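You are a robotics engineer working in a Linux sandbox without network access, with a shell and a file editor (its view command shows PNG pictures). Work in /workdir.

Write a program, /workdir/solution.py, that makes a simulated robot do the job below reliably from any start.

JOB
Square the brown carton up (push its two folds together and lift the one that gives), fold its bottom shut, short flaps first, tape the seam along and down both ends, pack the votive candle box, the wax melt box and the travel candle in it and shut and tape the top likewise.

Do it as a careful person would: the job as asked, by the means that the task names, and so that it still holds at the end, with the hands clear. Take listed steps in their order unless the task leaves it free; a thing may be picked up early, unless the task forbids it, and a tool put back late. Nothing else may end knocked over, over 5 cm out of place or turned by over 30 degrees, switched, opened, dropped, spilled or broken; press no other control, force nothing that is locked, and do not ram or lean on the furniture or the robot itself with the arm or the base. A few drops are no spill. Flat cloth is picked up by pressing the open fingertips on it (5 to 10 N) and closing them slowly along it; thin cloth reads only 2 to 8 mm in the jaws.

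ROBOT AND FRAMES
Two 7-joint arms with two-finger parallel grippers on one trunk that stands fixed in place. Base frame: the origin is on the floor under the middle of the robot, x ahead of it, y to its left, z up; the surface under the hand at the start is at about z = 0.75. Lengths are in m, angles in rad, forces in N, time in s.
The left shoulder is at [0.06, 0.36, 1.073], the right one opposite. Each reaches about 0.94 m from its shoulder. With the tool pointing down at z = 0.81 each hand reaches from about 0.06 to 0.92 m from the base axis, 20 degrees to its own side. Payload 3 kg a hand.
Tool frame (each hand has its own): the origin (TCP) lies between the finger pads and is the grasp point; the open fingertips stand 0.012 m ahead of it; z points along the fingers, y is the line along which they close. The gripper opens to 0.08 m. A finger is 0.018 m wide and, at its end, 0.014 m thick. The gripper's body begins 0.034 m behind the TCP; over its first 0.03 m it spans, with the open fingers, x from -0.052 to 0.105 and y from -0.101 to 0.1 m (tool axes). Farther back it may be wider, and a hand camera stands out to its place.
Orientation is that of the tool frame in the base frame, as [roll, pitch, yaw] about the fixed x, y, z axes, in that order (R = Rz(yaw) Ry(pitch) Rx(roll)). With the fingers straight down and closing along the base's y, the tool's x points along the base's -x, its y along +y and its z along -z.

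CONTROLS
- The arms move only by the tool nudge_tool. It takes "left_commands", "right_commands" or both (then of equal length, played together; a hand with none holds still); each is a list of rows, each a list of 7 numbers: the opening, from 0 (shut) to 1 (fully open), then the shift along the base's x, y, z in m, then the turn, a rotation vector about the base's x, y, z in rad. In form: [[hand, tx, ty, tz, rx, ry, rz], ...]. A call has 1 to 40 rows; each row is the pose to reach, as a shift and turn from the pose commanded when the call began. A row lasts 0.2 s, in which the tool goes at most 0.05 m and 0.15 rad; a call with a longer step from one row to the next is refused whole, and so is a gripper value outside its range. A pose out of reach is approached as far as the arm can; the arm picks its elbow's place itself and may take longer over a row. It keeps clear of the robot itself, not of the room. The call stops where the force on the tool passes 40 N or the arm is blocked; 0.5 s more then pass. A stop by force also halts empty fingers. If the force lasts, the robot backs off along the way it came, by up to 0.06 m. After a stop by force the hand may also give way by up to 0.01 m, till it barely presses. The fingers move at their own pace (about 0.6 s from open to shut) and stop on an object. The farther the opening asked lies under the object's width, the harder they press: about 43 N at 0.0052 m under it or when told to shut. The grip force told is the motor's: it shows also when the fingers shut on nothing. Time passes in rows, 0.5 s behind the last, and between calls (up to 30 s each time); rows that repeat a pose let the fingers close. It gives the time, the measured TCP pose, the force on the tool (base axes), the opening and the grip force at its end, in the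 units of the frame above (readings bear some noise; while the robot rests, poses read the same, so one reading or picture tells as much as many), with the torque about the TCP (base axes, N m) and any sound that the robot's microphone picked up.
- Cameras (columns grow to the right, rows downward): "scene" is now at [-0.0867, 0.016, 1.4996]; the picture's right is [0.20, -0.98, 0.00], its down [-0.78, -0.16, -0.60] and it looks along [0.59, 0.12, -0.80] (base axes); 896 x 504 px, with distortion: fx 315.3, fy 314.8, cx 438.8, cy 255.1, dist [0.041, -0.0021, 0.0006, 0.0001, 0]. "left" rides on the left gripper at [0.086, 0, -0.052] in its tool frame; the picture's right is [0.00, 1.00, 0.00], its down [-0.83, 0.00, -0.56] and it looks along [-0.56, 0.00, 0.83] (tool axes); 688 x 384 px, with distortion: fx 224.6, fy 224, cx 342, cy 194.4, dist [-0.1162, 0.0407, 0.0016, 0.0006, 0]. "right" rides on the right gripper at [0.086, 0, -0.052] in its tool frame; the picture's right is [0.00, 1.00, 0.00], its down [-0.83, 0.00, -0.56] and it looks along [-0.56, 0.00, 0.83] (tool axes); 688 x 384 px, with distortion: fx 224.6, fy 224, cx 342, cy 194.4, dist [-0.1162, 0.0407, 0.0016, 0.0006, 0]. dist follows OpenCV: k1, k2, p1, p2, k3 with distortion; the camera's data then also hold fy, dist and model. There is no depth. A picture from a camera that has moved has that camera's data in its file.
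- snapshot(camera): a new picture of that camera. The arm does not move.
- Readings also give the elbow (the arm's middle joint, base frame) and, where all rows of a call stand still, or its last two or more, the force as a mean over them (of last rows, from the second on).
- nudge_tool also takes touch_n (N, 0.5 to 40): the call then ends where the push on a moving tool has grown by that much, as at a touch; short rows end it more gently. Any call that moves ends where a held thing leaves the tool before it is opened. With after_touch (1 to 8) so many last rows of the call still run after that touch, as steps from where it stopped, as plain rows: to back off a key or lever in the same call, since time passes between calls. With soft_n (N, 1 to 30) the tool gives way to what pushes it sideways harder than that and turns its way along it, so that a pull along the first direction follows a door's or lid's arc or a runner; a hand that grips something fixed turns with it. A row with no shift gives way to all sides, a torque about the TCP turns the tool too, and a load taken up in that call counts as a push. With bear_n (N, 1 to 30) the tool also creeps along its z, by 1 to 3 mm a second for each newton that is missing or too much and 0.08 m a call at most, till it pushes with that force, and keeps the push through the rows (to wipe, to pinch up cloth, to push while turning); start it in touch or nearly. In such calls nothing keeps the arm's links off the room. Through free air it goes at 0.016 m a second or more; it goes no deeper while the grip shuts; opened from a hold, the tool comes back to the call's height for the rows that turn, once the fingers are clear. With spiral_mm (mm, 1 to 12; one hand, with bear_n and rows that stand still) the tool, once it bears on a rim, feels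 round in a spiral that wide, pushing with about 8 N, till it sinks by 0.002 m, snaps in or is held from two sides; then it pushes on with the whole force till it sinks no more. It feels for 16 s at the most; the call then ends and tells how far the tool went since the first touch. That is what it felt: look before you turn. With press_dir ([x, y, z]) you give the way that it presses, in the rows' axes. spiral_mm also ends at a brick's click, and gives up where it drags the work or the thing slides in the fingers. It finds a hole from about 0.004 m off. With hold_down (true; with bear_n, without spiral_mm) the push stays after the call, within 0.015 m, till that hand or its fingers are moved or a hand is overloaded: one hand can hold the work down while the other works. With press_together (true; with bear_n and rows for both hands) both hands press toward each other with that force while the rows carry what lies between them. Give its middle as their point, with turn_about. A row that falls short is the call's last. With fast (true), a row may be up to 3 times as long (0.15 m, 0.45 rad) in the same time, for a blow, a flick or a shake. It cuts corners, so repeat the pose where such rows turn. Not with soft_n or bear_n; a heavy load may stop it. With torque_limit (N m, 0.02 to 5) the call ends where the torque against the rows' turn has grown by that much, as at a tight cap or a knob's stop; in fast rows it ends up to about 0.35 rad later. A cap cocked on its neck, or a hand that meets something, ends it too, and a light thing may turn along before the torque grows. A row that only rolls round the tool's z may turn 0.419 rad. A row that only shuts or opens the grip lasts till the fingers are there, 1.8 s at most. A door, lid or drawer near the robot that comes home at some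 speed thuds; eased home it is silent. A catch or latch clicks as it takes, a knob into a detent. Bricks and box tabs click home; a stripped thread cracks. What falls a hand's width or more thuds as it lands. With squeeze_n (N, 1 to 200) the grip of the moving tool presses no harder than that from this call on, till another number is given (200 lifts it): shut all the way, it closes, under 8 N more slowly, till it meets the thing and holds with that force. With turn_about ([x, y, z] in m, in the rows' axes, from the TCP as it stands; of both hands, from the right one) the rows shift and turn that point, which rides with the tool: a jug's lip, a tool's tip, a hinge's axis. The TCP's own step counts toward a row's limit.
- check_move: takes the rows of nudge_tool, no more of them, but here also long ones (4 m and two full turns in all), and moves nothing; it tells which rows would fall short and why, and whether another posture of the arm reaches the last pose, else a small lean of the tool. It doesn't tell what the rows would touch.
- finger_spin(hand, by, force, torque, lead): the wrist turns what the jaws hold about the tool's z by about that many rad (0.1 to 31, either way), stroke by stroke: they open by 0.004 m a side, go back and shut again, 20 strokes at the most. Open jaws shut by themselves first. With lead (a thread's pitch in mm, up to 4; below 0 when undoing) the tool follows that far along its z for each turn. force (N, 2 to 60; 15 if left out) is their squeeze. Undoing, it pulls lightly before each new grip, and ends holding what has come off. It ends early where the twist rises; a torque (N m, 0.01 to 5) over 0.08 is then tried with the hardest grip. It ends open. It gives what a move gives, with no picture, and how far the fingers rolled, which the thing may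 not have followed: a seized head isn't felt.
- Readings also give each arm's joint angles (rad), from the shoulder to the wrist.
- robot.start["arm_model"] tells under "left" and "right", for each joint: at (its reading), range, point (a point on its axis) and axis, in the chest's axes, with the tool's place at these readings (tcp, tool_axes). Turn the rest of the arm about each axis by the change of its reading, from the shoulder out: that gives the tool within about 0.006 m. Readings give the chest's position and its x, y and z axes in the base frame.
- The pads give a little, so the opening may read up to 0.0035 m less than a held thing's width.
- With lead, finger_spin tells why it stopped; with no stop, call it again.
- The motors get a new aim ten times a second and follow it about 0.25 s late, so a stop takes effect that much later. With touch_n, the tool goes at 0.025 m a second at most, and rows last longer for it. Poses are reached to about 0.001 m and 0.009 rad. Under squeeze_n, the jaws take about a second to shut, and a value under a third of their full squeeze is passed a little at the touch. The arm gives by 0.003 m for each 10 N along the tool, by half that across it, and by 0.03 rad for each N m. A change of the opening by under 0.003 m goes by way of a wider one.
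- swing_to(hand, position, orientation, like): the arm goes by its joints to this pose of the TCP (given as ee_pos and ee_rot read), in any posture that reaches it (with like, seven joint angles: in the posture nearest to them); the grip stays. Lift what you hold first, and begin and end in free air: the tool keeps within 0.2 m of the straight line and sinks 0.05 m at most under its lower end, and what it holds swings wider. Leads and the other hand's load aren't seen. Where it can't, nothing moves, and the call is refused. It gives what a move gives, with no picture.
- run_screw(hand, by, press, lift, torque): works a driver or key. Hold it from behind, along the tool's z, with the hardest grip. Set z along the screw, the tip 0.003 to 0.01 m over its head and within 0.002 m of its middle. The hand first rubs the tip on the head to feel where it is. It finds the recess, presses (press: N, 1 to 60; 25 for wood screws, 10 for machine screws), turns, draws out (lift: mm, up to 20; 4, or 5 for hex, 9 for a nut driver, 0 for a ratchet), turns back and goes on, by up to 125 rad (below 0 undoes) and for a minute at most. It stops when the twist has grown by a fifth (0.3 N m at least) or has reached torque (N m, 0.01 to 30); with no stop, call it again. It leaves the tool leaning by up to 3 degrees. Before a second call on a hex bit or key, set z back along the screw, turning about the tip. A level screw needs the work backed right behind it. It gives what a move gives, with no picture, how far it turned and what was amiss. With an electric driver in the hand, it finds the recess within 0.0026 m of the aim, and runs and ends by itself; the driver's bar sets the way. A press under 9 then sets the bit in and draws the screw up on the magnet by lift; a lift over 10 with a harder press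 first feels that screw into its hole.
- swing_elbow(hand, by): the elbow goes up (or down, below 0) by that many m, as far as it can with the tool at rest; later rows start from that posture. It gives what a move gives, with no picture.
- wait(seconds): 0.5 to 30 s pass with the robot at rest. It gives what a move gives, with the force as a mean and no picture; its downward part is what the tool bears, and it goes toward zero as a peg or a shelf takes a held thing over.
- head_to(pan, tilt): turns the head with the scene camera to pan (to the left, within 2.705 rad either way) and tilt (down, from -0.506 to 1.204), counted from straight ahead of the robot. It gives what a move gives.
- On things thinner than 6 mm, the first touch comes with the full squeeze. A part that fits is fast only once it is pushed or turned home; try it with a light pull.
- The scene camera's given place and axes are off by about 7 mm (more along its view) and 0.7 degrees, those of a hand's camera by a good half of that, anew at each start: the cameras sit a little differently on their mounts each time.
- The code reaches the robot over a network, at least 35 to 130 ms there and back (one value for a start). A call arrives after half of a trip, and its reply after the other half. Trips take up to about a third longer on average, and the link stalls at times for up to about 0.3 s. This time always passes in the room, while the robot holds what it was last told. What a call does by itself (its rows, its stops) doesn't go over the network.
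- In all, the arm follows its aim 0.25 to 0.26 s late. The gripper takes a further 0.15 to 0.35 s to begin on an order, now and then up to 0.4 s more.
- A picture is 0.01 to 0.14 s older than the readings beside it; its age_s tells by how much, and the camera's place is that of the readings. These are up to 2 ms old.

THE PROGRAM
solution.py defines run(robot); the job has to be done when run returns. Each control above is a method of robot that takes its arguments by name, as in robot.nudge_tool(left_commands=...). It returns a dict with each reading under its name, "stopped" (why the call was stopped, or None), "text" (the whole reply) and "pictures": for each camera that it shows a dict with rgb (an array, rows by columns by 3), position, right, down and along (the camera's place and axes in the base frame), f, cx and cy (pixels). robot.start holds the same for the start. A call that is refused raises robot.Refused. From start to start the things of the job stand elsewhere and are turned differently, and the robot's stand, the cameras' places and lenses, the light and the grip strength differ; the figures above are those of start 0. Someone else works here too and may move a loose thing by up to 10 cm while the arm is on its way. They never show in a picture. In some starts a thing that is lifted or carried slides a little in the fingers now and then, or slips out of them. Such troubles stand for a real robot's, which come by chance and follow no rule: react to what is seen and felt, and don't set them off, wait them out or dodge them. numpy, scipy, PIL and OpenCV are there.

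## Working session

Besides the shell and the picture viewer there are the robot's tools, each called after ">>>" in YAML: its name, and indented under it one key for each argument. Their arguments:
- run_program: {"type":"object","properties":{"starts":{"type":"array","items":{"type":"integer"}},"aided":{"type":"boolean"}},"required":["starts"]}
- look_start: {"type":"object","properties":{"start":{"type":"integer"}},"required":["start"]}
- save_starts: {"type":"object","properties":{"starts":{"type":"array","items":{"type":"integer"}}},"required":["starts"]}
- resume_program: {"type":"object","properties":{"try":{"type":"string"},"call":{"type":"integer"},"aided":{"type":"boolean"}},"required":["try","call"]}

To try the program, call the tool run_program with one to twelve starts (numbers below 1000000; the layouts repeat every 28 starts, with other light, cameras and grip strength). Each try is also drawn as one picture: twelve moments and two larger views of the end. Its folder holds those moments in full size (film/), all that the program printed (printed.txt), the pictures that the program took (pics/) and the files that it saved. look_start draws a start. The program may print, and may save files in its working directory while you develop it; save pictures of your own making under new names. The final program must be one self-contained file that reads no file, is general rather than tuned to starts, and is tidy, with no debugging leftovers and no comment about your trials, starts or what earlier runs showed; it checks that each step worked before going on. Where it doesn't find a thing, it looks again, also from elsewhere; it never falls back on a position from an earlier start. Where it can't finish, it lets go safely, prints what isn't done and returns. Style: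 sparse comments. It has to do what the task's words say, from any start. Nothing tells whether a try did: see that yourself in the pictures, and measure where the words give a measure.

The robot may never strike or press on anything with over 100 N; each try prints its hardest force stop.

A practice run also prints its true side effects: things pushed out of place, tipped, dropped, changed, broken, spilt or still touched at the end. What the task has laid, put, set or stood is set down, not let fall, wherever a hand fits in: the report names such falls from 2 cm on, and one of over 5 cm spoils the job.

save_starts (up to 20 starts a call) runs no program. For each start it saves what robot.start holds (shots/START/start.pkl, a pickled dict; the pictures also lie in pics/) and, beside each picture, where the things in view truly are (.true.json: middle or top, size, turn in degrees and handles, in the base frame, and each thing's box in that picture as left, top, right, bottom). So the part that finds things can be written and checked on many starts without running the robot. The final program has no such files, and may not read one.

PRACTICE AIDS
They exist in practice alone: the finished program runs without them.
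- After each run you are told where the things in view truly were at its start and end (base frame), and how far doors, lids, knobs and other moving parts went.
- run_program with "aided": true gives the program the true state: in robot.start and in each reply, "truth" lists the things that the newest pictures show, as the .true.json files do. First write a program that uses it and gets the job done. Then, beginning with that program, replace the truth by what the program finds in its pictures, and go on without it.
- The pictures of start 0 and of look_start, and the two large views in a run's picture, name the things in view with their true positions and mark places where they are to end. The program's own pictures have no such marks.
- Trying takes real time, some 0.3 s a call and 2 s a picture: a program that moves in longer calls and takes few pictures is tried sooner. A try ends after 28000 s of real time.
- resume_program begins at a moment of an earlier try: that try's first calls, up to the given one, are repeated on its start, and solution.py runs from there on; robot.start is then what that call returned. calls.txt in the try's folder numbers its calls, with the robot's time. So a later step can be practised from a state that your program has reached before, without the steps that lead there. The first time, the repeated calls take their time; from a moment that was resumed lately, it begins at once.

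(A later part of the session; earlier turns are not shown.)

>>> resume_program:
  try: "072_start45"
  call: 359

```text
start 45: the program ran to its end; ended at 626 s after 26 calls; force stops 0; side effects: none; picture: runs/075_start45/film.png
truly, at the start (base frame, m): brown carton middle [0.441, 0.101, 0.752], turned -5.0 degrees; votive candle box middle [0.416, 0.333, 0.77], turned 115.0 degrees; brown carton inside top [0.437, 0.059, 0.823], turned -5.0 degrees; wax melt box middle [0.589, 0.297, 0.764], turned 7.0 degrees; travel candle middle [0.513, 0.407, 0.77], turned 18.0 degrees; brown carton back bottom flap middle [0.573, 0.006, 0.761], turned to 0.0 degrees (shut 90.0, open 0.0); brown carton back wall middle [0.58, 0.09, 0.761], turned to 178.0 degrees (shut 90.0, open 0.0); brown carton front bottom flap middle [0.434, 0.018, 0.752], turned to 0.0 degrees (shut 90.0, open 0.0); brown carton front top flap middle [0.448, 0.185, 0.752], turned to 0.0 degrees (shut 90.0, open 0.0); brown carton left top flap middle [0.417, 0.183, 0.758], turned to 0.0 degrees (shut 90.0, open 0.0); brown carton left bottom flap middle [0.404, 0.024, 0.758], turned to 0.0 degrees (shut 90.0, open 0.0); brown carton left wall middle [0.411, 0.104, 0.758], turned to 2.0 degrees (shut 90.0, open 0.0); red tape gun middle [0.537, -0.149, 0.779], turned 6.0 degrees; brown carton back top flap middle [0.587, 0.173, 0.761], turned to 0.0 degrees (shut 90.0, open 0.0); carton leaflet middle [0.81, 0.176, 0.883], turned -100.0 degrees
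truly, at the end (base frame, m): brown carton middle [0.474, 0.14, 0.8], turned 1.0 degrees; votive candle box middle [0.373, 0.43, 0.77], turned 90.0 degrees; brown carton inside top [0.475, 0.068, 0.758], turned 1.0 degrees; wax melt box middle [0.599, 0.296, 0.764], turned 15.0 degrees; travel candle middle [0.513, 0.407, 0.77], turned 18.0 degrees; brown carton front top flap middle [0.473, 0.167, 0.871], turned to -49.5 degrees (shut 90.0, open 0.0); brown carton back top flap middle [0.484, -0.031, 0.871], turned to -49.6 degrees (shut 90.0, open 0.0); brown carton right top flap middle [0.58, 0.07, 0.88], turned to 1.3 degrees (shut 90.0, open 0.0); brown carton left top flap middle [0.377, 0.065, 0.88], turned to 0.2 degrees (shut 90.0, open 0.0); brown carton right wall middle [0.58, 0.07, 0.8], turned to 87.3 degrees (shut 90.0, open 0.0); brown carton left wall middle [0.377, 0.065, 0.8], turned to 87.3 degrees (shut 90.0, open 0.0); brown carton back wall middle [0.483, -0.004, 0.8], turned to 92.7 degrees (shut 90.0, open 0.0); brown carton front bottom flap middle [0.474, 0.104, 0.752], turned to 90.0 degrees (shut 90.0, open 0.0); brown carton right bottom flap middle [0.545, 0.068, 0.755], turned to 89.7 degrees (shut 90.0, open 0.0); brown carton left bottom flap middle [0.412, 0.068, 0.755], turned to 89.7 degrees (shut 90.0, open 0.0); brown carton back bottom flap middle [0.483, 0.032, 0.752], turned to 90.0 degrees (shut 90.0, open 0.0)
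truly, parts that move: brown carton back bottom flap turns from 90 (shut) to 0 (open) degrees: 0 at the start, -1.7 to 90.4 on the way, 90 at the end; brown carton back wall turns from 90 (shut) to 0 (open) degrees: 178 at the start, 45 to 178 on the way, 92.7 at the end; brown carton front bottom flap turns from 90 (shut) to 0 (open) degrees: 0 at the start, -1.2 to 90.3 on the way, 90 at the end; brown carton front top flap turns from 90 (shut) to 0 (open) degrees: 0 at the start, -93.9 to 3.9 on the way, -49.5 at the end; brown carton left top flap turns from 90 (shut) to 0 (open) degrees: 0 at the start, 0 to 0.4 on the way, 0.2 at the end; brown carton left bottom flap turns from 90 (shut) to 0 (open) degrees: 0 at the start, 0 to 105.9 on the way, 89.7 at the end; brown carton left wall turns from 90 (shut) to 0 (open) degrees: 2 at the start, 2 to 135 on the way, 87.3 at the end; brown carton back top flap turns from 90 (shut) to 0 (open) degrees: 0 at the start, -94.1 to 3.5 on the way, -49.6 at the end
  AUDIT 588 apart -0.003 (12, 12)
  AUDIT 597 left limit 0.41 agility 0.05 ['head -0.009', 'walls -0.009', 'leaflets -0.009', 'wax melt box -0.009', 'travel candle -0.009', '
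Trouble in pack: there is no clear way for the left arm
UNDONE packing the votive candle box, packing the wax melt box, packing the travel candle, shutting and taping the top
```

```bash
cd /workdir && cut -c1-170 runs/075_start45/log.txt; cat v/dryA.txt
```

```text
== 17spread_longs call 359 t 582
  vacant 0.003
  AUDIT 588 apart -0.003 (12, 12)
  ELBOW 596 left -0.025 [ 2.2  -0.34 -1.95  2.63  0.08  0.29 -1.41]
   then -0.009 [ 2.3  -0.28 -2.01  2.62  0.28  0.31 -1.56]
  AUDIT 597 left limit 0.41 agility 0.05 ['head -0.009', 'walls -0.009', 'leaflets -0.009', 'wax melt box -0.009', 'travel candle -0.009', 'clutter -0.009', 'votive candl
== 18review call 368 t 600
  ELBOW 600 left -0.013 [ 1.35 -0.34 -0.99  2.56  0.07  0.64 -1.24]
   then 0.006 [ 1.22 -0.28 -0.86  2.56  0.19  0.65 -1.33]
602 SEE upright (0.4792, 0.0674, 1.4) err  v -2 -49 -49 0 0 [upri n327 a0.82 f0.55] 
== 19pack call 373 t 602
Trouble in pack: there is no clear way for the left arm
  RETRY 610 pack:2301 move_goods:2244 pick:2226 enter:489 
  ELBOW 615 left -0.025 [ 1.22 -0.28 -0.86  2.56  0.19  0.65 -1.32]
   then 0.008 [ 0.92 -0.22 -0.55  2.55  0.35  0.67 -1.44]
== 20review call 380 t 618
626 SEE upright (0.4797, 0.0675, 1.4) err  v -2 -49 -50 1 0 [upri n353 a0.87 f0.60] 
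== 21plan call 385 t 626
site (0.4800, 0.0700, 3.0) turning (0.4800, 0.0700, 3.0)
== 22pack call 385 t 626
== 23end call 385 t 626
layout 13
 square park travel candle (0.9343, -0.1608, 5.2) (0.7929, -0.1763, 5.2)
 seal LOW 74 left 0.39 [ 2. 0.3 1.8 12.3 1.9 1.5 6.1]
 seal AUDIT 86 apart -0.001 (38, 30)
 tip LOW 224 left 0.29 [ 0.2 0.8 2. 1.8 2. 1. 20. ]
 pack park wax melt box (0.8497, -0.0631, 62.6) (0.6269, -0.6020, 45.5)
 seal AUDIT 354 apart -0.001 (38, 30)
 undone [] swings 51 [('plan', 48), ('square', 49), ('pack', 49)]
 201s
layout 27
 survey AUDIT 1 left limit 0.30 agility 0.53 ['walls -0.019']
 seal AUDIT 150 left limit -0.00 agility 0.35 []
 seal AUDIT 151 left limit -0.00 agility 0.35 []
 pack park wax melt box (0.3209, 0.4081, 65.9) (0.3930, 0.4000, 65.9)
 seal LOW 355 left 0.21 [0.1 2.1 1.9 7.8 1.9 0.7 2.4]
 seal AUDIT 422 left limit -0.03 agility 0.32 []
 seal AUDIT 423 left limit -0.03 agility 0.32 []
 undone [] swings 39 [('pack', 73)]
 165s
layout 0
 square LOW 15 right 0.32 [ 1.2 1.1 2.7 0.6 2. 1.3 -0. ]
 pack LOW 256 left 0.37 [0.3 2.3 0.9 3.2 1.9 0.6 4.7]
 undone [] swings 29 []
 74s
layout 10
 square park votive candle box (0.4805, 0.4755, 93.8) (0.5180, 0.4750, 93.8)
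 square LOW 17 right 0.31 [ 2.7 1.8 2.7 1.2 2. 1.3 -1. ]
 seal AUDIT 153 left limit 0.02 agility 0.35 []
 seal AUDIT 154 left limit 0.02 agility 0.35 []
 pack park wax melt box (0.4096, 0.6350, 115.5) (0.4180, 0.4750, 115.5)
 seal LOW 362 left 0.23 [0.1 2.1 1.9 7.8 2. 0.7 2. ]
 seal AUDIT 430 left limit -0.02 agility 0.32 []
 seal AUDIT 431 left limit -0.02 agility 0.32 []
 undone [] swings 44 [('plan', 33)]
 99s
layout 3
 square park votive candle box (0.6893, -0.0836, 48.8) (0.7386, -0.0405, 134.7)
 review LOW 77 left 0.19 [ 4.4 2.2 2.7 7.3 2. 1.5 -10.2]
 pack park wax melt box (0.8382, -0.0758, 158.0) (0.7377, -0.1537, 158.0)
 pack park travel candle (0.8667, -0.1798, -6.1) (0.7937, -0.2107, -6.1)
 review LOW 356 left 0.18 [ 4.4 1.8 2.7 11.9 2. 1.5 -7.3]
 seal Trouble in seal: there is no clear way for the left arm
 seal FAILED seal:2112 shut_longs:2080 enter:489
 undone [] swings 35 [('square', 60), ('plan', 31)]
 175s
layout 22
 square park votive candle box (0.7834, -0.1361, 22.8) (0.7861, -0.1448, -45.9)
 square park wax melt box (0.7088, -0.0862, 42.1) (0.3992, -0.4351, -46.1)
 square LOW 24 left -0.12 [ 1.4 -0.1 2.7 14.2 2. 1.4 100. ]
 seal AUDIT 99 apart -0.001 (38, 30)
 tip LOW 240 left 0.31 [ 0.7 0.3 0.7 1. 1.5 0.9 21.5]
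 pack park travel candle (0.8630, -0.0480, 0.0) (0.7454, -0.0451, 0.0)
 seal AUDIT 356 apart -0.001 (38, 30)
 undone [] swings 29 [('square', 43)]
 120s
layout 19
 undone [] swings 26 []
 56s
layout 20
 square LOW 5 right 0.18 [ 2.5 1.3 2.7 3.4 2. 1.4 -4.7]
 spread_longs AUDIT 219 apart -0.005 (12, 12)
 undone [] swings 21 []
 66s
layout 21
 square park wax melt box (0.4221, 0.3328, 15.8) (0.4030, 0.3600, 15.8)
 spread_longs AUDIT 247 apart -0.004 (12, 12)
 undone [] swings 26 []
 57s
layout 23
 square LOW 13 right 0.28 [ 1.4 1.7 2.7 0.8 2. 0.9 -0.8]
 undone [] swings 23 []
 61s
```

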